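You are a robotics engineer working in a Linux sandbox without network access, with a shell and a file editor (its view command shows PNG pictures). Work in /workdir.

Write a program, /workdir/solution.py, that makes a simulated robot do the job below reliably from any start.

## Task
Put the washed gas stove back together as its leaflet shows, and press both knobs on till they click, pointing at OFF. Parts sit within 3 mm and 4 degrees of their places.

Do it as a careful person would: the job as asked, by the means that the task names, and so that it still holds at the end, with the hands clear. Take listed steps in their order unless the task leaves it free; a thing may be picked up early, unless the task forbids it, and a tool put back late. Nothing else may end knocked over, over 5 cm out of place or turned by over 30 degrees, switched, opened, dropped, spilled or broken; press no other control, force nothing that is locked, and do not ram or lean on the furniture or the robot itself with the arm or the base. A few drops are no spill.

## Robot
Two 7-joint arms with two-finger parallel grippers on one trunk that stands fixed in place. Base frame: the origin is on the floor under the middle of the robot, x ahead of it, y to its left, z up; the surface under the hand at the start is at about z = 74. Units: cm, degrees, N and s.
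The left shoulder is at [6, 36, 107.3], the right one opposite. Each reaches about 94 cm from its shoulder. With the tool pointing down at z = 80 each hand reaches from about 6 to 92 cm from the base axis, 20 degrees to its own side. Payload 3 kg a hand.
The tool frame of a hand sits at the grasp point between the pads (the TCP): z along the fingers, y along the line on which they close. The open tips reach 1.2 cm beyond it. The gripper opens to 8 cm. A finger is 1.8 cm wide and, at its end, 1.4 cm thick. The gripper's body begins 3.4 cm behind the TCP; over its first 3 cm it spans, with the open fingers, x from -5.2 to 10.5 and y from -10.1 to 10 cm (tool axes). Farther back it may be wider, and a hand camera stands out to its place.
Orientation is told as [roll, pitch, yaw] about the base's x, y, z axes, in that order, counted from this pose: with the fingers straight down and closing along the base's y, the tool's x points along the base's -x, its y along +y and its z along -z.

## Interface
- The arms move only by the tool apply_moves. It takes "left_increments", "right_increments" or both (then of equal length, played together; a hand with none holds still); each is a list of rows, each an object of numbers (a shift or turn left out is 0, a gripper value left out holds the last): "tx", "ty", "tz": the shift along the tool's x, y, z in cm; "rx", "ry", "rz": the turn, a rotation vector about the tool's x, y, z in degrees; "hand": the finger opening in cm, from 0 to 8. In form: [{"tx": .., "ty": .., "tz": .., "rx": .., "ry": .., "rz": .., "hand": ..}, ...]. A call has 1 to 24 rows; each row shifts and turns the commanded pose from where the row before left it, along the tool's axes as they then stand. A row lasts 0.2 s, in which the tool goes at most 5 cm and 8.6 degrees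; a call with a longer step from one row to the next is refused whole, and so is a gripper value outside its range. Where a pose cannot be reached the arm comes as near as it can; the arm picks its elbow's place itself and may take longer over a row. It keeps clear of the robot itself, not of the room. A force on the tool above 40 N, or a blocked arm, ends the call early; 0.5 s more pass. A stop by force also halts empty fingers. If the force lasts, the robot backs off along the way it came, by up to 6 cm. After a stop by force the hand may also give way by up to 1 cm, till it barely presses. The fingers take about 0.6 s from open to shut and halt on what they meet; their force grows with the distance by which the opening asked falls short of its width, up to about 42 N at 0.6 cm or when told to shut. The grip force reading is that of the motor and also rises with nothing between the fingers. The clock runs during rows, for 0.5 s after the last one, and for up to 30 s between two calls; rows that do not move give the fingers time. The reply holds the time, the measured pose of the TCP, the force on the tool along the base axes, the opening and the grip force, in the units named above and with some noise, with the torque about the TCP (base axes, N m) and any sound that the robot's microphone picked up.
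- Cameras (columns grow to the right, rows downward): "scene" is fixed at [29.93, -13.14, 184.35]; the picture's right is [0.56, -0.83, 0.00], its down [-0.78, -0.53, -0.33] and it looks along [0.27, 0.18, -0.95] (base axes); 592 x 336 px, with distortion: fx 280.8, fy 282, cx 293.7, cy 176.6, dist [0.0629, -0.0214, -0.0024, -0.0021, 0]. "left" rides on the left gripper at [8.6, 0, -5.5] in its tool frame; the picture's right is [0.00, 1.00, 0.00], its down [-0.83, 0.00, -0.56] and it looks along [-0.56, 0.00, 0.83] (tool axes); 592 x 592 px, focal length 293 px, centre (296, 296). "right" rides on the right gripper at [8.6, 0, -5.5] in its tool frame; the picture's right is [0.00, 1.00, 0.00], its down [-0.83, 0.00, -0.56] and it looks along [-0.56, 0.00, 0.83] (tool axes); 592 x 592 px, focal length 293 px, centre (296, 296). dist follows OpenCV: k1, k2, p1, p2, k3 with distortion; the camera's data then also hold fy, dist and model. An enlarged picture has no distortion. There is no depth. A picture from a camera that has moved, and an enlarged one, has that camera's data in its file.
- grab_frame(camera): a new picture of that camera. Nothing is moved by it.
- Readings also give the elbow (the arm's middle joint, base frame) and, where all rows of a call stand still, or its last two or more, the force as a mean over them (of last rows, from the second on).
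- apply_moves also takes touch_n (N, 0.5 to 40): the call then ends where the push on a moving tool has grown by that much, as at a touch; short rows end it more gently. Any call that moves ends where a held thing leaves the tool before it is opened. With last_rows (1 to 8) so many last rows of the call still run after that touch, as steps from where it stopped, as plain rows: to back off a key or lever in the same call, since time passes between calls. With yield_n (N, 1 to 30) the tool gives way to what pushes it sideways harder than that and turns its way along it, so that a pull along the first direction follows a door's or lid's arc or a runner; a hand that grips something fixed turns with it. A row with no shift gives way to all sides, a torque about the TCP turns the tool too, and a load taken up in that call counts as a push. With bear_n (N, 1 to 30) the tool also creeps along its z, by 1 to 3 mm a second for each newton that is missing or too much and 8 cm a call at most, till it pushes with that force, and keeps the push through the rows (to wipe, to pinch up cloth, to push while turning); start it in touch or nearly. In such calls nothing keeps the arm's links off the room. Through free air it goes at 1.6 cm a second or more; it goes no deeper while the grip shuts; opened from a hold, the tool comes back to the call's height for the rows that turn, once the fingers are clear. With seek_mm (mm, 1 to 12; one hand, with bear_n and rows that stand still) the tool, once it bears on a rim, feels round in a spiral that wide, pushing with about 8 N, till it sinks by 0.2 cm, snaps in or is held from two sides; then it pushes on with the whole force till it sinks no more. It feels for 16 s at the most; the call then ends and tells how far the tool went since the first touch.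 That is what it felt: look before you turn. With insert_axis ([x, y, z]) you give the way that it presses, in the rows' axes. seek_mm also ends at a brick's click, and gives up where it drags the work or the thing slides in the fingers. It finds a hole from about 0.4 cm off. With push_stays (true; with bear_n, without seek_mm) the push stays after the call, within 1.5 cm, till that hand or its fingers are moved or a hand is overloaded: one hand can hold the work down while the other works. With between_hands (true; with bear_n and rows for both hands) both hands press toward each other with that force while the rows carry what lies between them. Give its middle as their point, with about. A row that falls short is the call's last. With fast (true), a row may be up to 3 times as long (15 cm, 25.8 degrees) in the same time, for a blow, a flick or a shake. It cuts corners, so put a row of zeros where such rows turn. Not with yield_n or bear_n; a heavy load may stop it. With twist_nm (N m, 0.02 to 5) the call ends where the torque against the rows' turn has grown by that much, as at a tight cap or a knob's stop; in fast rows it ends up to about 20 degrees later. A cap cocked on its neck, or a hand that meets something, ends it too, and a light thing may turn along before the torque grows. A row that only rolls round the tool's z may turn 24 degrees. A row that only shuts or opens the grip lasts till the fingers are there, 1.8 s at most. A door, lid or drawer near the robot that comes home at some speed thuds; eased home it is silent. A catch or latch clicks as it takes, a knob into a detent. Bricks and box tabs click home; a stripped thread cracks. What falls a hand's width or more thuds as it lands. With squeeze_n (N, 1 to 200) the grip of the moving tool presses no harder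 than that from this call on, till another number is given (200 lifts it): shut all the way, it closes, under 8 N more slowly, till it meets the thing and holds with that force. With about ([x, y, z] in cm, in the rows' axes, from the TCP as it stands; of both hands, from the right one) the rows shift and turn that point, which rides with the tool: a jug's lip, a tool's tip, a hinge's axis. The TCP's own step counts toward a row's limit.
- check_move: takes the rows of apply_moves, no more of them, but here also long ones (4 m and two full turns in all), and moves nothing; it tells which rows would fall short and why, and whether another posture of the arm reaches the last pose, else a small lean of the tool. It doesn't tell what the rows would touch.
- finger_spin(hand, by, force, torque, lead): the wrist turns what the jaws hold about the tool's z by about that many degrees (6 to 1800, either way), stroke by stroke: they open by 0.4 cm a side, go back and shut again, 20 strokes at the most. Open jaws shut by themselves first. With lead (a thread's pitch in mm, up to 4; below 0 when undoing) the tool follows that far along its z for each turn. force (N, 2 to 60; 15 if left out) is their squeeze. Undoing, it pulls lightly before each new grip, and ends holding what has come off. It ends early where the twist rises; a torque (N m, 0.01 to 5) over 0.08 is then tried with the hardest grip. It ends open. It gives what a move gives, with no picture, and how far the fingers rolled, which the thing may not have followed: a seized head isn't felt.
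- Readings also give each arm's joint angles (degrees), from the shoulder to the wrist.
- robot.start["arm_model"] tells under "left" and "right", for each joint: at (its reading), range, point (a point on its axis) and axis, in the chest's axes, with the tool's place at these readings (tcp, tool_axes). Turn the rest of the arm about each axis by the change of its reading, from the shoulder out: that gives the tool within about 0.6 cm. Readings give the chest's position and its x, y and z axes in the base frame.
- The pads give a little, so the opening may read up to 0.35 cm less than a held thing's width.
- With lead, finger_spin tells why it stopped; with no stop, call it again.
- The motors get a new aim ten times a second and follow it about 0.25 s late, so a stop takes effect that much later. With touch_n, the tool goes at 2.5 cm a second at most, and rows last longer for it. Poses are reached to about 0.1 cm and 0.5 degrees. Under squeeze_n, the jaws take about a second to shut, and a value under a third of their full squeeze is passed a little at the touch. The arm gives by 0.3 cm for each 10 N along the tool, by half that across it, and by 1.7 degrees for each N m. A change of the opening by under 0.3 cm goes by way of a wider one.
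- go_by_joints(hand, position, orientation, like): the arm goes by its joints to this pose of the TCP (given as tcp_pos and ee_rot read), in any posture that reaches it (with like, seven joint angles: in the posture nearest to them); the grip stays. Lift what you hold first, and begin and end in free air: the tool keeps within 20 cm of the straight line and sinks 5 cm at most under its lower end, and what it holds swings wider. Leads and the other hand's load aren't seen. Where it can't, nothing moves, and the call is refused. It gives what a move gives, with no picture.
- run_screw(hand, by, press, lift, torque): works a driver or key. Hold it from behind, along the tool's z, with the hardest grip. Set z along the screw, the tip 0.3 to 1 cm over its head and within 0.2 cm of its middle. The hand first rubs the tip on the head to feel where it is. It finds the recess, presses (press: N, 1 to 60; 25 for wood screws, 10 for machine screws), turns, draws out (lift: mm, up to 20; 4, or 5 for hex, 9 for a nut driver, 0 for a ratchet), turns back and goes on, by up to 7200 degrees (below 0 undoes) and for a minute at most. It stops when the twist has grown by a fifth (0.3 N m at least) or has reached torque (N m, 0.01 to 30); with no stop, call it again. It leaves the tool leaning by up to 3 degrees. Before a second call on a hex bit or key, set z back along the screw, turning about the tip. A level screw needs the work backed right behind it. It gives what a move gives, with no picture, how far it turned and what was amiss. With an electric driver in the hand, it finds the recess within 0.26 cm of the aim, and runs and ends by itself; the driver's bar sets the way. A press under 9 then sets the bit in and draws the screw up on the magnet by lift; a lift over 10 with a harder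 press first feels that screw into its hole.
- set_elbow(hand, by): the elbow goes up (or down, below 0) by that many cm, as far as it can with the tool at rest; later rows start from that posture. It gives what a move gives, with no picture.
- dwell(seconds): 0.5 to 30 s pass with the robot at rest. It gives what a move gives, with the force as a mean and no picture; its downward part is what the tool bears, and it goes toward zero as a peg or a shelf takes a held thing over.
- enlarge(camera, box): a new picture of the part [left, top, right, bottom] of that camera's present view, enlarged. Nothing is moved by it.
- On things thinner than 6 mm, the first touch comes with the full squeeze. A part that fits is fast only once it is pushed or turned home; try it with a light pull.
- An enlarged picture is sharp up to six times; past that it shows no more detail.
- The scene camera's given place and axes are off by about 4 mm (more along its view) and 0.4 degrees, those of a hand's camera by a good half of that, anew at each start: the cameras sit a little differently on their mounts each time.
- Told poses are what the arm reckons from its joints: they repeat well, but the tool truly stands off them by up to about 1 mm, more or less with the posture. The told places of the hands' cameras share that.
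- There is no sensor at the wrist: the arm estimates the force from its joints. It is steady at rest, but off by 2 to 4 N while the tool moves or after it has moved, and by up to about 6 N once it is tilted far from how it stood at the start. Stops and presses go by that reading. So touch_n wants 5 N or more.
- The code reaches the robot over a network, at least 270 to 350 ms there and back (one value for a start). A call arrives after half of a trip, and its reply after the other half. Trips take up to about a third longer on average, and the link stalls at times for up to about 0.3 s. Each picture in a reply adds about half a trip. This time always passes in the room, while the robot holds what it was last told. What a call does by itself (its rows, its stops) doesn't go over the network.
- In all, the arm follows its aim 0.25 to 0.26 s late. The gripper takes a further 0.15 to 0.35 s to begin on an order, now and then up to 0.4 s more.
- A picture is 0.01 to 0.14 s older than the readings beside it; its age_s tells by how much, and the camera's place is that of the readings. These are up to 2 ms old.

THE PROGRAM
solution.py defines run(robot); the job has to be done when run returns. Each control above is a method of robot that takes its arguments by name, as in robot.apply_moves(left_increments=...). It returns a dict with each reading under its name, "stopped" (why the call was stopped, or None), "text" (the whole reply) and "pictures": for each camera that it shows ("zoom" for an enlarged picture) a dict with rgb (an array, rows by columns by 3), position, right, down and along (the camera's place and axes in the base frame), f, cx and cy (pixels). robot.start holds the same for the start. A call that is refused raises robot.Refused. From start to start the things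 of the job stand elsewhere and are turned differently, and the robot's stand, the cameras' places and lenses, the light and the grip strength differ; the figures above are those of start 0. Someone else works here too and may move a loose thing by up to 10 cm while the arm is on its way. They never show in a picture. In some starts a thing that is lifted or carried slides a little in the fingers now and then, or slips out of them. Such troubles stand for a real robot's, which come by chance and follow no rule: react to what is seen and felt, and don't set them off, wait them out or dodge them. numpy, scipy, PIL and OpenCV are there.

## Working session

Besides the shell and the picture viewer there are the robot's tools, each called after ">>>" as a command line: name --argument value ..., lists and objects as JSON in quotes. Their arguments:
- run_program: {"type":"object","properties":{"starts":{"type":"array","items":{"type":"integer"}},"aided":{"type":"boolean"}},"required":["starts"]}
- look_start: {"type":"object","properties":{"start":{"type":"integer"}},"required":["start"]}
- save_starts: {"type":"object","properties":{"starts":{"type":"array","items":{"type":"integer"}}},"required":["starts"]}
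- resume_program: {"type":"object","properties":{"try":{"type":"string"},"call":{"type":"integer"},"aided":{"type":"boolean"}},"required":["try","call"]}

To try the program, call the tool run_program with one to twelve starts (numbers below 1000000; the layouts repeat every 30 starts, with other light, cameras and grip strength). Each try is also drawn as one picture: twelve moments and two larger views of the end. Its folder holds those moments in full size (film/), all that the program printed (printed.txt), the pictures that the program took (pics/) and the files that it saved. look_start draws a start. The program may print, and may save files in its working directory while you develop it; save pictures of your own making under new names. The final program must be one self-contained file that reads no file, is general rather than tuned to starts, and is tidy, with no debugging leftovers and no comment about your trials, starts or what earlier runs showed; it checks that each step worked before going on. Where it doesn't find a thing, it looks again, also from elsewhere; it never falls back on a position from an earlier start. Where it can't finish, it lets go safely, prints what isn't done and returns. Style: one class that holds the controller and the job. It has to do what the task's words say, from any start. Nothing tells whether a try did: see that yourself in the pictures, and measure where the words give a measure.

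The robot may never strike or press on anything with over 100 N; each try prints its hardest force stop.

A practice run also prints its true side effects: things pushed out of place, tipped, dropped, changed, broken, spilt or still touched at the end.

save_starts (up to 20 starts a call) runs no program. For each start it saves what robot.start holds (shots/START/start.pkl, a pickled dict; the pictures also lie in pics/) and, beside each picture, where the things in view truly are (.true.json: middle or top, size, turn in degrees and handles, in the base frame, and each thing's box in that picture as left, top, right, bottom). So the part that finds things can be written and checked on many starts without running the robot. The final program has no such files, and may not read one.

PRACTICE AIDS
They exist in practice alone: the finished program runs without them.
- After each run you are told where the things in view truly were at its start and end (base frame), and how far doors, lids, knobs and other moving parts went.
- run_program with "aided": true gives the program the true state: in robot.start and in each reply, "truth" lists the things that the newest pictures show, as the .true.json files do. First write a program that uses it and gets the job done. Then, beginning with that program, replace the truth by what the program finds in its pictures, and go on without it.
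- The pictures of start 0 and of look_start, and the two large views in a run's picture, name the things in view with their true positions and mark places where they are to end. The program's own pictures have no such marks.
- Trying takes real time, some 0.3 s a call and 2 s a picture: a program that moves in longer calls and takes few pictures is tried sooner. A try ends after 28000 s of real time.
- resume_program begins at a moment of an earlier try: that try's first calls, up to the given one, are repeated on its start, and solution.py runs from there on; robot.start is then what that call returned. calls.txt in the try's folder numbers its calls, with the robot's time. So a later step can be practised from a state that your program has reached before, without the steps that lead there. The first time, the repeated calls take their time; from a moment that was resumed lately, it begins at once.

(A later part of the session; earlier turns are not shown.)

```bash
cd /workdir && ls && cat build.sh && wc -l src/* && cat src/a_geometry.py
```

```text
build.sh
dev
pics
runs
shots
solution.py
src
src_v009
src_v010
src_v011
start0
#!/bin/bash
cd /workdir
cat src/a_geometry.py src/b_vision.py src/c_job.py > solution.py
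if [ -n "$1" ]; then cat dev/tail.py >> solution.py; fi
if [ "$1" = stage ]; then cat dev/stage.py >> solution.py; echo "MODE, RATE, SEED = '$2', $3, $4" >> solution.py; fi
python3 -c "import ast;ast.parse(open('solution.py').read())" && wc -l solution.py
  346 src/a_geometry.py
  365 src/b_vision.py
  732 src/c_job.py
 1443 total
"""Puts the gas stove together as its leaflet shows and presses both knobs on at OFF.

Things are found by fitting their known edges to the pictures of the hand cameras.
Poses are 4 x 4 matrices in the base frame; units are cm, degrees and N.
"""
import contextlib
import itertools
from types import SimpleNamespace

import cv2
import numpy as np
from numpy.linalg import inv, norm
from scipy.ndimage import binary_erosion, median_filter
from scipy.optimize import least_squares
from scipy.spatial import cKDTree
from scipy.spatial.transform import Rotation


# ---------------------------------------------------------------- geometry

def frame(position=(0, 0, 0), turn=(0, 0, 0)):
    """Pose, or stack of poses, from a position and a rotation vector."""
    position, turn = np.broadcast_arrays(np.array(position, float), np.array(turn, float))
    pose = np.zeros(position.shape[:-1] + (4, 4))
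    rotation = Rotation.from_rotvec(np.array(turn).reshape(-1, 3), degrees=True).as_matrix()
    pose[..., :3, :3] = rotation.reshape(pose.shape[:-2] + (3, 3))
    pose[..., :3, 3] = position
    pose[..., 3, 3] = 1
    return pose


def spin(angle):
    return frame(turn=np.multiply.outer(angle, (0, 0, 1)))


def raised(pose, height):
    return frame((0, 0, height)) @ pose


def moved(pose, points):
    return points @ np.swapaxes(pose[..., :3, :3], -1, -2) + pose[..., None, :3, 3]


def rotation_of(pose):
    return Rotation.from_matrix(pose[:3, :3]).as_rotvec(degrees=True)


def heading(pose):
    """How far a pose is turned about the vertical, whatever its lean."""
    return np.degrees(np.arctan2(pose[1, 0] - pose[0, 1], pose[0, 0] + pose[1, 1]))


def lean(pose):
    return np.degrees(np.arccos(np.clip(pose[2, 2], -1, 1)))


def unit(vectors):
    return vectors / (norm(vectors, axis=-1, keepdims=True) + 1e-9)


def wrap(angle, period=360):
    return (angle + period / 2) % period - period / 2


def grid(*axes):
    return np.stack(np.meshgrid(*axes, indexing="ij"), -1).reshape(-1, len(axes))


def box_points(low, high, step):
    """Points on the surface of a box."""
    points = grid(*[np.linspace(a, b, int(abs(b - a) / step) + 2) for a, b in zip(low, high)])
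    return points[(np.isclose(points, low) | np.isclose(points, high)).any(1)]


def box_distance(points, low, high):
    beyond = np.maximum(np.subtract(low, points), points - high)
    return norm(np.maximum(beyond, 0), axis=-1) + np.minimum(beyond.max(-1), 0)


def circle(radius, z, x=0.0, y=0.0, count=None):
    """An edge, as rows of a point and the edge's direction there."""
    angle = np.linspace(0, 2 * np.pi, count or int(12 + 30 * radius ** 0.7), endpoint=False)
    cos, sin = np.cos(angle), np.sin(angle)
    return np.stack([x + radius * cos, y + radius * sin, z + 0 * cos, -sin, cos, 0 * cos], 1)


def polyline(corners, step=0.25):
    """Straight edges, in the same form as circle()."""
    rows = []
    for a, b in itertools.pairwise(np.array(corners, float)):
        length = norm(b - a)
        count = int(length / step) + 1
        rows += [np.r_[a + (b - a) * (i + 0.5) / count, (b - a) / length] for i in range(count)]
    return np.array(rows)


def thinned(rows, count):
    return rows[np.linspace(0, len(rows) - 1, min(count, len(rows))).astype(int)]


# ---------------------------------------------------------------- the things of the job

CELL, BORDER = 0.025, 3.0       # the raster on which distances to a profile are stored


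def variant(thing, **changes):
    return SimpleNamespace(**{**vars(thing), **changes})


def make_shape(name, profile, marks=(), bars=(), bounds=None, **facts):
    """A solid turned from a (radius, height) profile, cut to `bounds`, with boxes added."""
    profile = np.array(profile, float)
    size = ((profile.max(0) + 2 * BORDER) / CELL).astype(int)
    solid = np.zeros(size[::-1], np.uint8)
    outline = np.where(profile == 0, (-BORDER, 0), profile)
    cv2.fillPoly(solid, [np.round((outline + BORDER) / CELL).astype(np.int32)], 1)
    field = CELL * (cv2.distanceTransform(1 - solid, cv2.DIST_L2, 5)
                    - cv2.distanceTransform(solid, cv2.DIST_L2, 5))
    limit = np.inf if bounds is None else bounds[1][0]
    edges = np.vstack([circle(r, z) for r, z in profile if 0 < r < limit] + list(marks))
    walls = [(a, b) for a, b in itertools.pairwise(profile)
             if b[1] - a[1] > 0.35 and abs(b[0] - a[0]) < 0.15 and a[0] < limit]
    section = polyline([(r, 0, z) for r, z in [*profile, profile[0]]], 1.0)
    skin = np.vstack([edges] + [circle(r, z) for r, _, z, *_ in section if 0 < r < limit])
    shape = SimpleNamespace(
        name=name, field=field, bars=bars, bounds=bounds, edges=edges, marks=marks, walls=walls,
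        radius=norm(edges[:, :2], axis=1).max(), height=edges[:, 2].max(),
        skin=thinned(skin, 300)[:, :3], side=np.eye(4), angles=range(0, 360, 15), brass=False,
        under=None)
    return variant(shape, **facts)


def distance_to(shape, pose, points):
    """Distance from points to a solid, negative inside it."""
    local = moved(inv(pose), points)
    cell = (np.stack([local[..., 2], np.hypot(local[..., 0], local[..., 1])], -1) + BORDER) / CELL
    held = np.clip(cell, 0, np.array(shape.field.shape) - 1)
    index = np.round(held).astype(int)
    distance = shape.field[index[..., 0], index[..., 1]] + CELL * norm(cell - held, axis=-1)
    if shape.bounds is not None:
        distance = np.maximum(distance, box_distance(local, *shape.bounds))
    for angle, low, high in shape.bars:
        distance = np.minimum(distance, box_distance(local @ spin(angle)[:3, :3], low, high))
    return distance


def clearance(points, solids, floor):
    """Distance from points to the nearest of the solids and the level on which they stand."""
    gap = points[..., 2] - floor
    for shape, pose in solids:
        near = points[..., 2] < pose[2, 3] + shape.height + 2
        gap[~near] = np.minimum(gap[~near], 2)
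        gap[near] = np.minimum(gap[near], distance_to(shape, pose, points[near]))
    return gap


def surface_heights(places, solids, floor):
    """The height of the highest surface at each (x, y)."""
    points = np.c_[places, np.full(len(places), floor + 14)]
    falling = np.ones(len(points), bool)
    while falling.any():
        gap = clearance(points[falling], solids, floor)
        points[falling, 2] -= np.clip(gap, 0.1, 1) * (gap > 0.02)
        falling[falling] = gap > 0.02
    return points[:, 2]


def upside_down(shape, pose):
    return pose @ frame((0, 0, shape.height), (180, 0, 0))


def turned_edges(edges, pose):
    return np.hstack([moved(pose, edges[:, :3]), edges[:, 3:] @ pose[:3, :3].T])


# The stove's frame lies on the table under the burner; its x points to the back, as OFF does.
SPINDLES = [(-11.25, 10.6), (-11.25, -10.6)]
STOVE_PROFILE = [(0, 0), (22, 0), (22, 7.5), (7.58, 7.5), (7.4, 6.0), (3.4, 6.0), (3.4, 6.6),
                 (1.5, 6.6), (1.5, 8.9), (1.2, 9.2), (0.9, 9.2), (0.9, 8.7), (0, 8.7)]
STOVE_BOUNDS = ((-14.8, -14.5, 0), (11.2, 14.5, 10))
BURNER = make_shape("burner", STOVE_PROFILE, bounds=STOVE_BOUNDS)
STOVE = make_shape(
    "stove", STOVE_PROFILE, bounds=STOVE_BOUNDS,
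    bars=[(0, (x - 0.3, y - 0.3, 7), (x + 0.3, y + 0.3, 8.85)) for x, y in SPINDLES],
    marks=[polyline([(-14.75, -14.45, 7.5), (11.15, -14.45, 7.5), (11.15, 14.45, 7.5),
                     (-14.75, 14.45, 7.5), (-14.75, -14.45, 7.5)], 1.0)]
    + [edge for x, y in SPINDLES for edge in (
        circle(0.28, 8.9, x, y), circle(0.42, 7.53, x + 0.2, y + 2.74),
        circle(0.25, 7.53, x - 1.68, y + 2.17),
        polyline([(x + 2.03, y, 7.53), (x + 2.46, y + 0.35, 7.53), (x + 2.46, y - 0.35, 7.53),
                  (x + 2.03, y, 7.53)], 0.15))])

SUPPORT_ARMS = (45, 135, 225, 315)
SUPPORT_ARM = [(10, 0), (10, 5.2), (4, 5.2), (4, 4.1), (9.1, 4.1), (9.1, 0.95)]

# seat: height of the part's foot over the table once it is in place;  period: the turn after
# which it looks the same (0 for a round part);  grips: where the TCP goes, seen from above, with
# the fingers closing along y;  tips: the fingertips' height over the foot;  width: the opening
# on the part;  play: how much wider the fingers come and go;  slide: how far it may slide home
# by itself where the fingers cannot follow;  face: radius and height of a ring of its own colour;
# under: for a part that can be tipped back onto its foot, tips and width when it is taken there.
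DRIP_RING = make_shape(
    "drip ring",
    [(4.75, 0), (6.6, 0), (7.4, 1.25), (8.6, 1.25), (8.6, 2.0), (8.35, 2.0), (8.35, 1.45),
     (7.2, 1.45), (6.5, 0.2), (4.95, 0.2), (4.95, 1.7), (4.75, 1.7)],
    seat=6.2, period=0, grips=[(0, 4.78), (0, -4.78)], tips=0.85, width=0.3, play=(0.6, 0.5),
    slide=0.5, face=(7.8, 1.45))
BURNER_BASE = make_shape(
    "burner base", [(1.6, 0), (4.4, 0), (4.4, 2.2), (4.0, 2.2), (4.0, 0.8), (1.6, 0.8)],
    seat=6.6, period=0, grips=[(0, 4.15), (0, -4.15)], tips=1.1, width=0.4, play=(1.2, 0.7),
    slide=0.6, face=(2.8, 0.8))
FLAME_RING = make_shape(
    "flame ring",
    [(3.1, 0), (3.85, 0), (3.85, 0.5), (4.6, 0.5), (4.6, 1.7), (4.5, 1.8), (3.1, 1.8)],
    seat=8.3, period=0, grips=[(0, 3.8), (0, -3.8)], tips=0.8, width=1.58, play=(1.2, 0.45),
    slide=0.25, face=(3.8, 1.8), brass=True)
RING_COVER = make_shape(
    "ring cover",
    [(2.5, 0), (2.95, 0), (2.95, 0.5), (4.8, 0.5), (4.8, 0.9), (4.6, 1.1), (2.6, 1.1), (2.5, 0.97)],
    seat=9.6, period=0, grips=[(0, 3.58), (0, -3.58)], tips=0.2, width=2.36, play=(1.1, 0.6),
    slide=0.25, face=(3.6, 1.1))
CROWN = make_shape(
    "crown", [(1.6, 0), (2.05, 0), (2.05, 3.4), (1.6, 3.4)],
    seat=7.4, period=0, grips=[(0, 0)], tips=2.4, width=4.03, play=(1.6, 0.6),
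    slide=1.3, face=(1.82, 1.7), under=(2.0, 4.03), brass=True)
CROWN_COVER = make_shape(
    "crown cover", [(0, 0), (1.5, 0), (1.5, 0.7), (2.2, 0.7), (2.2, 1.3), (2.0, 1.5), (0, 1.5)],
    seat=10.1, period=0, grips=[(0, 0)], tips=0.45, width=4.28, play=(1.5, 0.8),
    slide=0.4, face=(1.2, 1.5))
SUPPORT = make_shape(
    "pan support", [(8.75, 0.1), (9.35, 0.1), (9.35, 0.95), (8.75, 0.95)],
    bars=[(angle, low, high) for angle in SUPPORT_ARMS for low, high in (
        ((4, -0.3, 4.1), (10, 0.3, 5.2)), ((9.1, -0.3, 0), (10, 0.3, 5.2)))],
    marks=[turned_edges(polyline([(r, side, z) for r, z in SUPPORT_ARM], 0.4), spin(angle))
           for angle in SUPPORT_ARMS for side in (-0.3, 0.3)],
    seat=7.5, period=90, grips=[(5.2, 0), (-5.2, 0)], tips=3.6, width=0.6, play=(2.0, 1.2),
    slide=0.3, face=(9.05, 0.95), angles=SUPPORT_ARMS)
KNOB = make_shape(
    "knob", [(0, 0), (1.9, 0), (1.9, 0.45), (1.6, 0.55), (1.53, 2.2), (0, 2.27)],
    marks=[polyline([(0.25, -0.15, 2.32), (1.5, -0.15, 2.32), (1.5, 0.15, 2.32),
                     (0.25, 0.15, 2.32), (0.25, -0.15, 2.32)], 0.06)],
    seat=7.7, period=360, grips=[(0, 0)], tips=0.95, width=3.1, play=(2.2, 1.5),
    slide=0.0, face=(0.9, 2.25), under=(1.1, 3.6))
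POINTER = variant(KNOB, edges=KNOB.marks[0], walls=[])
CROWN_PORTS = circle(2.07, 2.85, count=240)[:, :3]

# The leaflet's steps: each part with its place in the stove's frame.
STEPS = [(part, frame((0, 0, part.seat))) for part in (
    DRIP_RING, BURNER_BASE, FLAME_RING, RING_COVER, CROWN, CROWN_COVER, SUPPORT)]
STEPS += [(KNOB, frame((x, y, KNOB.seat))) for x, y in SPINDLES]


# ---------------------------------------------------------------- the hand

DOWN = np.diag([-1.0, 1.0, -1.0, 1.0])      # fingers straight down, closing along y
CAMERA = np.array([[0, -0.828, -0.561, 8.6], [1, 0, 0, 0], [0, -0.561, 0.828, -5.5], [0, 0, 0, 1]])
BODY_BOXES = [((-2.1, -10.2, -11), (2.1, 10.2, -3.4)), ((7, -1.7, -9.3), (10.7, 1.7, -4.8)),
              ((-5.3, -4.5, -9.2), (-2, 4.5, -5.4)), ((-4.5, -4.5, -27), (4.5, 4.5, -11))]
BODY_POINTS = np.vstack([box_points(low, high, 1.8) for low, high in BODY_BOXES])


def backed(tool, distance):
    """The tool drawn back as nearly straight up as the pads can slide on what is between them."""
    closing = tool[:3, 1]
    return frame(distance * unit((0, 0, 1) - closing[2] * closing)) @ tool


def from_below(part):
    """The part, with the facts that count when it is taken by its underside."""
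    tips, width = part.under
    return variant(part, side=upside_down(part, np.eye(4)), tips=tips, width=width)


def grasps(part, most_tilt):
    """(tilt, tool pose in the part's frame) for each way to take hold of the part."""
    found = []
    for (x, y), tilt in itertools.product(part.grips, range(-most_tilt, most_tilt + 1, 8)):
        slope = np.radians(abs(tilt))
        height = part.tips + 1.2 * np.cos(slope) + 0.7 * np.sin(slope)
        tools = part.side @ spin(part.angles) @ frame((x, y, height), (0, tilt, 0)) @ DOWN
        if distance_to(part, np.eye(4), moved(tools[0], BODY_POINTS)).min() > 0.6:
            found += [(tilt, tool) for tool in tools]
    return found


def finger_sections(width, side):
    """Corners of one finger's cross-sections, from its tip back to the gripper's body."""
    return np.array([[(x, side * (width / 2 + y), z) for x in (-half, half) for y in (near, far)]
                     for z, half, near, far in ((1.2, 0.7, 0, 1.4), (0.95, 0.9, 0, 1.4),
                                                (-0.7, 0.9, 0, 1.5), (-2.0, 1.05, 1.5, 2.6),
                                                (-3.4, 1.05, 1.5, 2.6))])


def hand_points(width):
    """Points on the hand in the tool frame, and the room that each should keep round it."""
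    corners = np.concatenate([finger_sections(width, side) for side in (-1, 1)])
    share = grid(np.linspace(0, 1, 3), np.linspace(0, 1, 7))
    blend = np.stack([(1 - share[:, 0]) * (1 - share[:, 1]), (1 - share[:, 0]) * share[:, 1],
                      share[:, 0] * (1 - share[:, 1]), share[:, 0] * share[:, 1]], 1)
    fingers = (blend @ corners).reshape(-1, 3)
    room = np.r_[np.where(fingers[:, 2] > 0, 0.0, 0.3), np.full(len(BODY_POINTS), 1.2)]
    return np.vstack([fingers, BODY_POINTS]), room


def laid_down(part, held):
    """The most nearly upright pose in which a part that lies as `held` in the tool can touch a
    level while the hand stays clear of it. Let go there, the part topples toward its foot."""
    most = 120 if part.under else 12
    angles = sorted(range(-most, most + 1, 3), key=abs)
    poses = frame(turn=np.outer(angles, unit(held[1, :3] * (1, 1, 0))))
    poses[:, 2, 3] = -moved(poses, part.skin)[..., 2].min(1)
    points, room = hand_points(part.width + part.play[1])
    tools = poses @ inv(held)
    clear = (moved(tools, points)[..., 2] > room - 0.2).all(1) & (tools[:, 2, 2] < -0.2)
    return poses[clear.argmax()]


# ---------------------------------------------------------------- the arms

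SIDE = {"left": 1, "right": -1}
OTHER = {"left": "right", "right": "left"}
UPPER_ARM, FOREARM, WRIST_OFFSET, HAND_LENGTH = 32.66, 39.27, 8.8, 20.7


def strain(shoulder, side, poses):
    """How awkward tool poses are for an arm with its elbow up; infinite where out of reach."""
    axis, ahead = poses[..., :3, 2], -poses[..., :3, 0]
    flange = poses[..., :3, 3] - HAND_LENGTH * axis - shoulder
    out = unit(flange * (1, 1, 0))
    forearm = out
    for _ in range(3):
        offset = unit(forearm - axis * (forearm * axis).sum(-1, keepdims=True))
        wrist = flange - WRIST_OFFSET * offset
        span = norm(wrist, axis=-1)
        fold = np.clip((span ** 2 + FOREARM ** 2 - UPPER_ARM ** 2) / (2 * span * FOREARM), -1, 1)
        slope = (np.arcsin(wrist[..., 2] / span) - np.arccos(fold) - np.radians(12))[..., None]
        forearm = np.cos(slope) * unit(wrist * (1, 1, 0)) + np.sin(slope) * (0, 0, 1)
    bend = np.degrees(np.arccos(np.clip((forearm * axis).sum(-1), -1, 1)))
    roll = side * np.degrees(np.arctan2((np.cross(ahead, offset) * axis).sum(-1),
                                        (ahead * offset).sum(-1)))
    roll = abs(wrap(roll + 45))
    across = np.maximum(-side * poses[..., 1, 3] - 10, 0)
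    possible = ((span > 28) & (span < 71.7) & (roll < 150) & (bend > 12) & (across < 22)
                & ((offset * out).sum(-1) > 0.3))
    cost = 1.5 * (np.maximum(span - 67.5, 0) / 4) ** 3 + 0.4 * (roll / 150) ** 4 + 0.03 * across
    return np.where(possible, cost, np.inf)
```

```bash
cd /workdir && cat src/b_vision.py
```

```text
# ---------------------------------------------------------------- pictures

BINS = 8                        # directions by which a picture's edges are sorted
SIGHT_STEPS = np.r_[np.arange(0.12, 4, 0.1), np.arange(4, 14, 0.3)]


def pixels(view, points):
    """Picture coordinates of points given in the camera's frame."""
    return view.centre + view.f * points[..., :2] / np.maximum(points[..., 2:], 0.5)


def project(view, points):
    return pixels(view, moved(inv(view.camera), points))


def sample(image, where):
    where = np.array(where, np.float32, ndmin=3)
    return cv2.remap(image, where, None, cv2.INTER_LINEAR)


def make_view(picture, mount, tool, width):
    """A hand camera's picture with its pose, its gradients and the part that the hand hides."""
    u, _, vt = np.linalg.svd(np.stack([picture[k] for k in ("right", "down", "along")], 1))
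    told = frame(picture["position"])
    told[:3, :3] = u @ vt
    view = SimpleNamespace(rgb=picture["rgb"], f=picture["f"], told=told, camera=told @ mount,
                           centre=np.array([picture["cx"], picture["cy"]]) - 0.5, nearness={},
                           known=np.zeros((0, 6)))
    smooth = cv2.GaussianBlur(np.log(view.rgb.astype(np.float32) + 16), (0, 0), 1.1)
    view.gx, view.gy = (cv2.Sobel(smooth, cv2.CV_32F, *order) / 8 for order in ((1, 0), (0, 1)))
    view.noise = max(0.004, 2.5 * np.median(np.sqrt((view.gx ** 2 + view.gy ** 2).mean(2))))
    view.open = np.zeros(view.rgb.shape[:2], np.uint8)
    view.open[4:-4, 4:-4] = 1
    solids = [np.vstack(pair) for side in (-1, 1)
              for pair in itertools.pairwise(finger_sections(width, side))]
    for corners in solids + [grid((-2.1, 2.1), (-10, 10), (-6, -3.3))]:
        grown = (corners[:, None] + 0.15 * grid((-1, 1), (-1, 1), (-1, 1))).reshape(-1, 3)
        outline = project(view, moved(tool, grown)).astype(np.int32)
        cv2.fillConvexPoly(view.open, cv2.convexHull(outline), 0)
    return view


def nearness(view, blur):
    """Per direction and pixel, how much nearer an edge is than is usual thereabouts, in percent."""
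    if not view.nearness:
        best = (view.gx ** 2 + view.gy ** 2).argmax(2)[..., None]
        gx, gy = (np.take_along_axis(g, best, 2)[..., 0] for g in (view.gx, view.gy))
        edges = cv2.Canny(*(np.int16(np.clip(100 * g / view.noise, -2e4, 2e4)) for g in (gx, gy)),
                          130, 260, L2gradient=True)
        edges = (edges > 0) & (view.open > 0)
        angle = np.degrees(np.arctan2(gx, -gy))
        _, known, direction = traced(view, view.known, np.eye(4))
        known_angle = np.degrees(np.arctan2(direction[:, 1], direction[:, 0]))
        view.nearness[0] = []
        for middle in np.arange(0, 180, 180 / BINS):
            chosen = np.uint8(edges & (abs(wrap(angle - middle, 180)) < 20))
            for x, y in known[abs(wrap(known_angle - middle, 180)) < 30]:
                cv2.circle(chosen, (round(x), round(y)), 2, 0, -1)
            quarters = 4 * cv2.distanceTransform(1 - chosen, cv2.DIST_L2, 5)
            view.nearness[0].append(np.uint8(np.minimum(quarters, 255)))
    if blur not in view.nearness:
        falloff = np.float32(100 * np.exp(-0.5 * np.minimum(np.arange(256) / 4 / blur, 8) ** 2))
        view.nearness[blur] = np.stack(
            [np.int8((near - 0.8 * cv2.GaussianBlur(near, (0, 0), 4 * blur)) * view.open)
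             for near in map(falloff.take, view.nearness[0])])
    return view.nearness[blur]


def in_sight(view, points, solids):
    """Which points the picture shows, given the solids that may hide them."""
    seen = sample(view.open, project(view, points))[0] > 0
    ray = view.camera[:3, 3] - points[seen]
    path = points[seen, None] + SIGHT_STEPS[:, None] * (ray / norm(ray, axis=1)[:, None])[:, None]
    free = np.ones(len(path), bool)
    for shape, pose in solids:
        free[free] = distance_to(shape, pose, path[free]).min(1, initial=1) > -0.04
    seen[seen] = free
    return seen


def outline(shape, pose, eye):
    """All edges of a solid, with the outlines of its round walls as seen from `eye`."""
    edges = [shape.edges]
    x, y = (inv(pose) @ np.r_[eye, 1])[:2]
    for (r0, z0), (r1, z1) in shape.walls:
        if np.hypot(x, y) > 1.2 * r0:
            for side in (-1, 1):
                angle = np.arctan2(y, x) + side * np.arccos(r0 / np.hypot(x, y))
                wall = polyline([(r0, 0, z0), (r1, 0, z1)])
                edges.append(turned_edges(wall, spin(np.degrees(angle))))
    return turned_edges(np.vstack(edges), pose)


def visible_edges(view, things, others=(), most=np.inf):
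    edges = np.vstack([outline(shape, pose, view.camera[:3, 3]) for shape, pose in things])
    edges = thinned(edges, most)
    return edges[in_sight(view, edges[:, :3], [*things, *others])]


def traced(view, edges, poses):
    """Edges carried by `poses`: in the camera's frame, in pixels, and their picture direction."""
    relative = inv(view.camera) @ poses
    points = moved(relative, edges[:, :3])
    along = edges[:, 3:] @ np.swapaxes(relative[..., :3, :3], -1, -2)
    direction = along[..., :2] - points[..., :2] * (along[..., 2:] / points[..., 2:])
    return points, pixels(view, points), direction


def rate(view, edges, poses, blur):
    """How well edges carried by each of the poses lie on the picture's edges (1 at best)."""
    near = nearness(view, blur)
    _, where, direction = traced(view, edges, poses)
    column, row = (np.clip(where[..., k] + 0.5, 0, near.shape[2 - k] - 1).astype(int)
                   for k in (0, 1))
    angle = np.arctan2(direction[..., 1], direction[..., 0])
    values = near[np.round(angle * BINS / np.pi).astype(int) % BINS, row, column]
    return values.sum(-1) / 100 / np.maximum(view.open[row, column].sum(-1), 0.6 * len(edges) + 1)


def match(view, edges, pose, reach):
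    """For each edge point, how far the picture's edge lies across it, within `reach` pixels."""
    points, where, direction = traced(view, edges, pose)
    normal = direction[:, ::-1] * (1, -1) / (norm(direction, axis=1)[:, None] + 1e-9)
    steps = np.arange(-reach - 1, reach + 1.5)
    path = where[:, None] + steps[:, None] * normal[:, None]
    gx, gy = sample(view.gx, path), sample(view.gy, path)
    across = np.sqrt(((gx * normal[:, :1, None] + gy * normal[:, 1:, None]) ** 2).mean(2))
    whole = np.sqrt((gx ** 2 + gy ** 2).mean(2))
    before, here, after = across[:, :-2], across[:, 1:-1], across[:, 2:]
    peak = (here > before) & (here >= after) & (here > np.maximum(view.noise, 0.9 * whole[:, 1:-1]))
    offset = steps[1:-1] + 0.5 * (before - after) / np.minimum(before - 2 * here + after, -1e-9)
    strength = peak * here / (here + 2 * view.noise)
    best = np.arange(len(edges)), (strength * np.exp(-(steps[1:-1] / reach) ** 2)).argmax(1)
    weight = strength[best] * (sample(view.open, where)[0] > 0)
    return SimpleNamespace(points=points, where=where, normal=normal, weight=weight,
                           offset=np.where(weight > 0, offset[best], 0))


def settle(sights, pivot, state, spread, reaches):
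    """Gauss-Newton steps on a motion (shift, turn) of edges that are given in the pivot's frame."""
    for reach in reaches:
        pose = pivot @ frame(state[:3], state[3:])
        stiffness, pull = np.diag(spread ** -2.0), -state * spread ** -2.0
        for view, edges in sights:
            found = match(view, edges, pose, reach)
            depth = found.points[:, 2:]
            slope = np.c_[found.normal, -(found.normal * found.points[:, :2]).sum(1) / depth[:, 0]]
            slope = view.f / depth * slope @ view.camera[:3, :3].T @ pivot[:3, :3]
            arm = edges[:, :3] @ frame(turn=state[3:])[:3, :3].T
            rows = np.c_[slope, np.radians(np.cross(arm, slope))]
            weight = 0.3 * found.weight / (1 + (3 * found.offset / reach) ** 2)
            stiffness += rows.T @ (rows * weight[:, None])
            pull += rows.T @ (found.offset * weight)
        state = state + np.linalg.solve(stiffness, pull)
    return state


def agreement(sights, pose):
    """The share of the edge points in sight that have an edge of the picture on them."""
    hits = []
    for view, edges in sights:
        found = match(view, edges, pose, 3)
        slack = 0.8 + 0.02 * view.f / found.points[:, 2]
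        hits.append(np.minimum(1, 1.6 * found.weight) * np.exp(-0.5 * (found.offset / slack) ** 2))
    return sum(h.sum() for h in hits) / (sum(len(h) for h in hits) + 10)


def fit(things, views, spread, others=(), pivot=None):
    """Moves things as one body onto their edges in the views.

    `spread` tells how far off they may be, along and about the pivot's axes.
    Returns the first thing's pose and how well the pictures agree with it.
    """
    shape, pose = things[0]
    if pivot is None:
        pivot = frame((pose @ (0, 0, shape.height / 2, 1))[:3])
    spread = np.maximum(spread, 1e-3)

    def sights_at(state):
        carried = pivot @ frame(state[:3], state[3:])
        there = [(s, carried @ inv(pivot) @ p) for s, p in things]
        seen = [(v, turned_edges(visible_edges(v, there, others), inv(carried))) for v in views]
        return [(view, edges) for view, edges in seen if len(edges) > 8]

    sights = sights_at(np.zeros(6))
    if not sights:
        return pose, 0.0
    sights_few = [(view, thinned(edges, 120)) for view, edges in sights]
    scale = sights[0][0].f / norm(sights[0][0].camera[:3, 3] - pivot[:3, 3])
    doubt = scale * max(spread[:3].max(), np.radians(spread[3:].max()) * shape.radius / 2)
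    random = np.random.default_rng(0)
    states, width = np.zeros((1, 6)), 1.0
    for blur in [b for b in (12, 6, 3) if doubt > 1.5 * b] + [1.5]:
        states = np.vstack([states, states[random.integers(len(states), size=1500)]
                            + width * spread * random.normal(size=(1500, 6))])
        poses = pivot @ frame(states[:, :3], states[:, 3:])
        score = sum(rate(view, edges, poses, blur) for view, edges in sights_few) / len(sights)
        states = states[np.argsort(0.004 * ((states / spread) ** 2).sum(1) - score)[:24]]
        width = min(0.5, blur / doubt)
    states = [settle(sights_few, pivot, state, spread, (6, 4, 3))
              for state in (np.zeros(6), *states[::3])]
    state = max(states, key=lambda s: agreement(sights, pivot @ frame(s[:3], s[3:]))
                - 0.004 * ((s / spread) ** 2).sum())
    sights = sights_at(state)
    state = settle(sights, pivot, state, spread, (4, 3, 3))
    carried = pivot @ frame(state[:3], state[3:])
    return carried @ inv(pivot) @ pose, agreement(sights, carried)


def best_of(fits):
    return max(fits, key=lambda item: item[1], default=(None, 0.0))


def scan(shape, view, level, low, high, others=(), count=8):
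    """The likeliest poses of a solid that stands upright anywhere in a level rectangle."""
    tile, found = 8.0, []
    for corner in grid(*[np.arange(a, b, tile) for a, b in zip(low, high)]):
        middle = frame((*(corner + tile / 2), level))
        edges = visible_edges(view, [(shape, middle)], others, 230)
        if len(edges) < 25:
            continue
        step = max(0.2, 2.5 * norm(view.camera[:3, 3] - middle[:3, 3]) / view.f)
        blur = min((2, 3, 6), key=lambda b: abs(
            b - 0.7 * step * view.f / norm(view.camera[:3, 3] - middle[:3, 3])))
        offsets = np.arange(-tile / 2, tile / 2, step)
        shifts = frame(grid(offsets, offsets, [0]))
        score = rate(view, thinned(edges, 110), shifts, blur)
        found.append((score.max(), shifts[score.argmax()] @ middle))
    return [pose for _, pose in sorted(found, key=lambda item: -item[0])[:count]]


def without(view, solids):
    """A copy of the view in which the searches pass over the edges of known solids."""
    edges = visible_edges(view, solids)
    known = np.vstack([edges + np.c_[shift * edges[:, 3:], 0 * edges[:, 3:]]
                       for shift in (-0.2, 0, 0.2)])
    return variant(view, nearness={}, known=known)


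def rummage(shape, views, point, solids, floor, reach=9.0):
    """The likeliest poses of a solid that has come to rest near a point, in any attitude."""
    cell = 0.2
    span = np.arange(-1, 1, cell / (reach + shape.radius + 4)) * (reach + shape.radius + 4)
    exact = surface_heights(point[:2] + grid(span, span), solids, floor).reshape(len(span), -1)
    worn = cv2.erode(exact, np.ones((4, 4)))
    offsets = np.arange(-reach, reach, 2 * cell)
    offsets = grid(offsets, offsets)
    offsets = offsets[norm(offsets, axis=1) < reach]
    cells = np.round((offsets - span[0]) / cell).astype(int) @ (len(span), 1)
    found = []
    for tip in (0, 8, 16, *range(24, 181, 13)):
        for way in np.linspace(0, 360, 1 + int(28 * np.sin(np.radians(tip))), endpoint=False):
            attitude = spin(way) @ frame(turn=(0, tip, 0)) @ frame((0, 0, -shape.height / 2))
            skin = moved(attitude, shape.skin)
            under = cells[:, None] + np.round(skin[:, :2] / cell).astype(int) @ (len(span), 1)
            high, low = ((heights.take(under) - skin[:, 2]).max(1) for heights in (exact, worn))
            places = np.vstack([np.c_[offsets, high], np.c_[offsets, low][high - low > 0.4]])
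            poses = frame(places + (*point[:2], 0)) @ attitude
            middle = frame((*point[:2], np.median(high))) @ attitude
            score = np.zeros(len(poses))
            best = np.arange(len(poses))
            for view in views:
                edges = turned_edges(visible_edges(view, [(shape, middle)], (), 230), inv(middle))
                score[best] += rate(view, thinned(edges, 80), poses[best], 3)
                best = np.argsort(-score)[:400]
            found += [(score[k] / len(views), poses[k]) for k in best[:3]]
    distinct = []
    for _, pose in sorted(found, key=lambda item: -item[0]):
        if all(norm(pose[:3, 3] - other[:3, 3]) > 0.8 or lean(inv(other) @ pose) > 15
               for other in distinct):
            distinct.append(pose)
        if len(distinct) == 12:
            break
    return distinct


def best_turn(shape, pose, views, period, blur=2):
    """The pose turned about its own axis to where the solid's marks fit best."""
    if not period:
        return pose
    poses = pose @ spin(np.arange(0, period, 2))
    marks = np.vstack(shape.marks)
    return poses[sum(rate(view, marks, poses, blur) for view in views).argmax()]


def pointed(pose, views):
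    """A knob's pose, turned to where its pointer alone fits best."""
    middle = frame(POINTER.edges[:, :3].mean(0))
    fitted, agreed = best_of(
        fit([(POINTER, guess)], views, (0.08, 0.08, 0, 0, 0, 8), pivot=guess @ middle)
        for guess in (pose, best_turn(KNOB, pose, views, 360, blur=6)))
    return pose @ spin(heading(inv(pose) @ fitted)) if agreed > 0.4 else pose


def ported(pose, views, others):
    """The crown's pose, or that pose upside down if its flame ports show at the other end."""
    def spottiness(pose):
        points, spots = moved(pose, CROWN_PORTS), []
        for view in views:
            red = np.log(sample(view.rgb, project(view, points))[0, :, 0] + 16.0)
            seen = in_sight(view, points, [(CROWN, pose), *others])
            dips = median_filter(red, 15, mode="wrap") - red
            spots.append(dips[binary_erosion(seen, [1] * 15)])
        return np.concatenate(spots).clip(0).sum() / (sum(map(len, spots)) + 10)

    turned = upside_down(CROWN, pose)
    return turned if spottiness(turned) > 0.003 + 2 * spottiness(pose) else pose


def colour_fits(part, pose, view, others=()):
    """Whether the part's face shows brass (or its glare) where it should, else grey or black."""
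    points = moved(pose, circle(*part.face)[:, :3])
    points = points[in_sight(view, points, others)]
    if len(points) < 5:
        return True
    red, green, blue = np.median(sample(view.rgb, project(view, points))[0], axis=0) + 12.0
    if part.brass:
        return green > 240 or red > green > blue and red > 1.7 * blue
    return 0.87 < red / green < 1.26 and 0.8 < red / blue < 1.6


def appeared(before, after, level):
    """Points on a level where a fixed camera shows something new, the plainest first."""
    def busyness(picture):
        smooth = cv2.GaussianBlur(np.log(picture["rgb"].astype(np.float32) + 16), (0, 0), 1)
        return cv2.GaussianBlur(abs(cv2.Laplacian(smooth, cv2.CV_32F)).mean(2), (0, 0), 3)

    gain = busyness(after) - busyness(before)
    row, column = np.nonzero((gain == cv2.dilate(gain, np.ones((25, 25)))) & (gain > 0.005))
    rays = np.c_[column - after["cx"], row - after["cy"], np.full(len(row), after["f"])]
    rays = rays[np.argsort(-gain[row, column])] @ [after[k] for k in ("right", "down", "along")]
    return after["position"] + rays * (level - after["position"][2]) / rays[:, 2:]


def stereo_points(first, second):
    """Points in the room from two views, the second taken a little to the right of the first."""
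    baseline = second.camera[:3, 3] - first.camera[:3, 3]
    right = baseline / norm(baseline)
    down = np.cross(first.camera[:3, 2], right)
    down /= norm(down)
    axes = np.stack([right, down, np.cross(right, down)], 1)
    span = 16 * int(first.f * norm(baseline) / 14 / 16 + 1)
    lens = np.array([[first.f, 0, first.centre[0]], [0, first.f, first.centre[1]], [0, 0, 1]])
    wide = lens + [[0, 0, span], [0, 0, 0], [0, 0, 0]]
    size = (first.rgb.shape[1] + span, first.rgb.shape[0])
    greys, marks = [], []
    for view in (first, second):
        warp = wide @ axes.T @ view.camera[:3, :3] @ inv(lens)
        grey = cv2.GaussianBlur(cv2.cvtColor(view.rgb, cv2.COLOR_RGB2GRAY), (0, 0), 0.8)
        mark = (np.abs(view.gx).mean(2) > 4 * view.noise) * cv2.erode(view.open, np.ones((9, 9)))
        greys.append(cv2.warpPerspective(grey, warp, size))
        marks.append(cv2.warpPerspective(mark, warp, size, flags=cv2.INTER_NEAREST))
    matcher = cv2.StereoSGBM_create(0, span, 7, P1=200, P2=1600, disp12MaxDiff=1, preFilterCap=31,
                                    uniquenessRatio=25, speckleWindowSize=80, speckleRange=1)
    disparity = matcher.compute(*greys) / 16
    row, column = np.nonzero((marks[0] > 0) & (disparity > 15))
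    shift = disparity[row, column]
    both = marks[1][row, np.maximum(np.round(column - shift), 0).astype(int)] > 0
    rays = np.c_[column, row, np.ones(len(row))] @ inv(wide).T @ axes.T
    points = (first.camera[:3, 3] + rays * (first.f * norm(baseline) / shift)[:, None])[both]
    if len(points) == 0:
        return points
    return points[cKDTree(points).query_ball_point(points, 0.8, return_length=True) >= 10]
```

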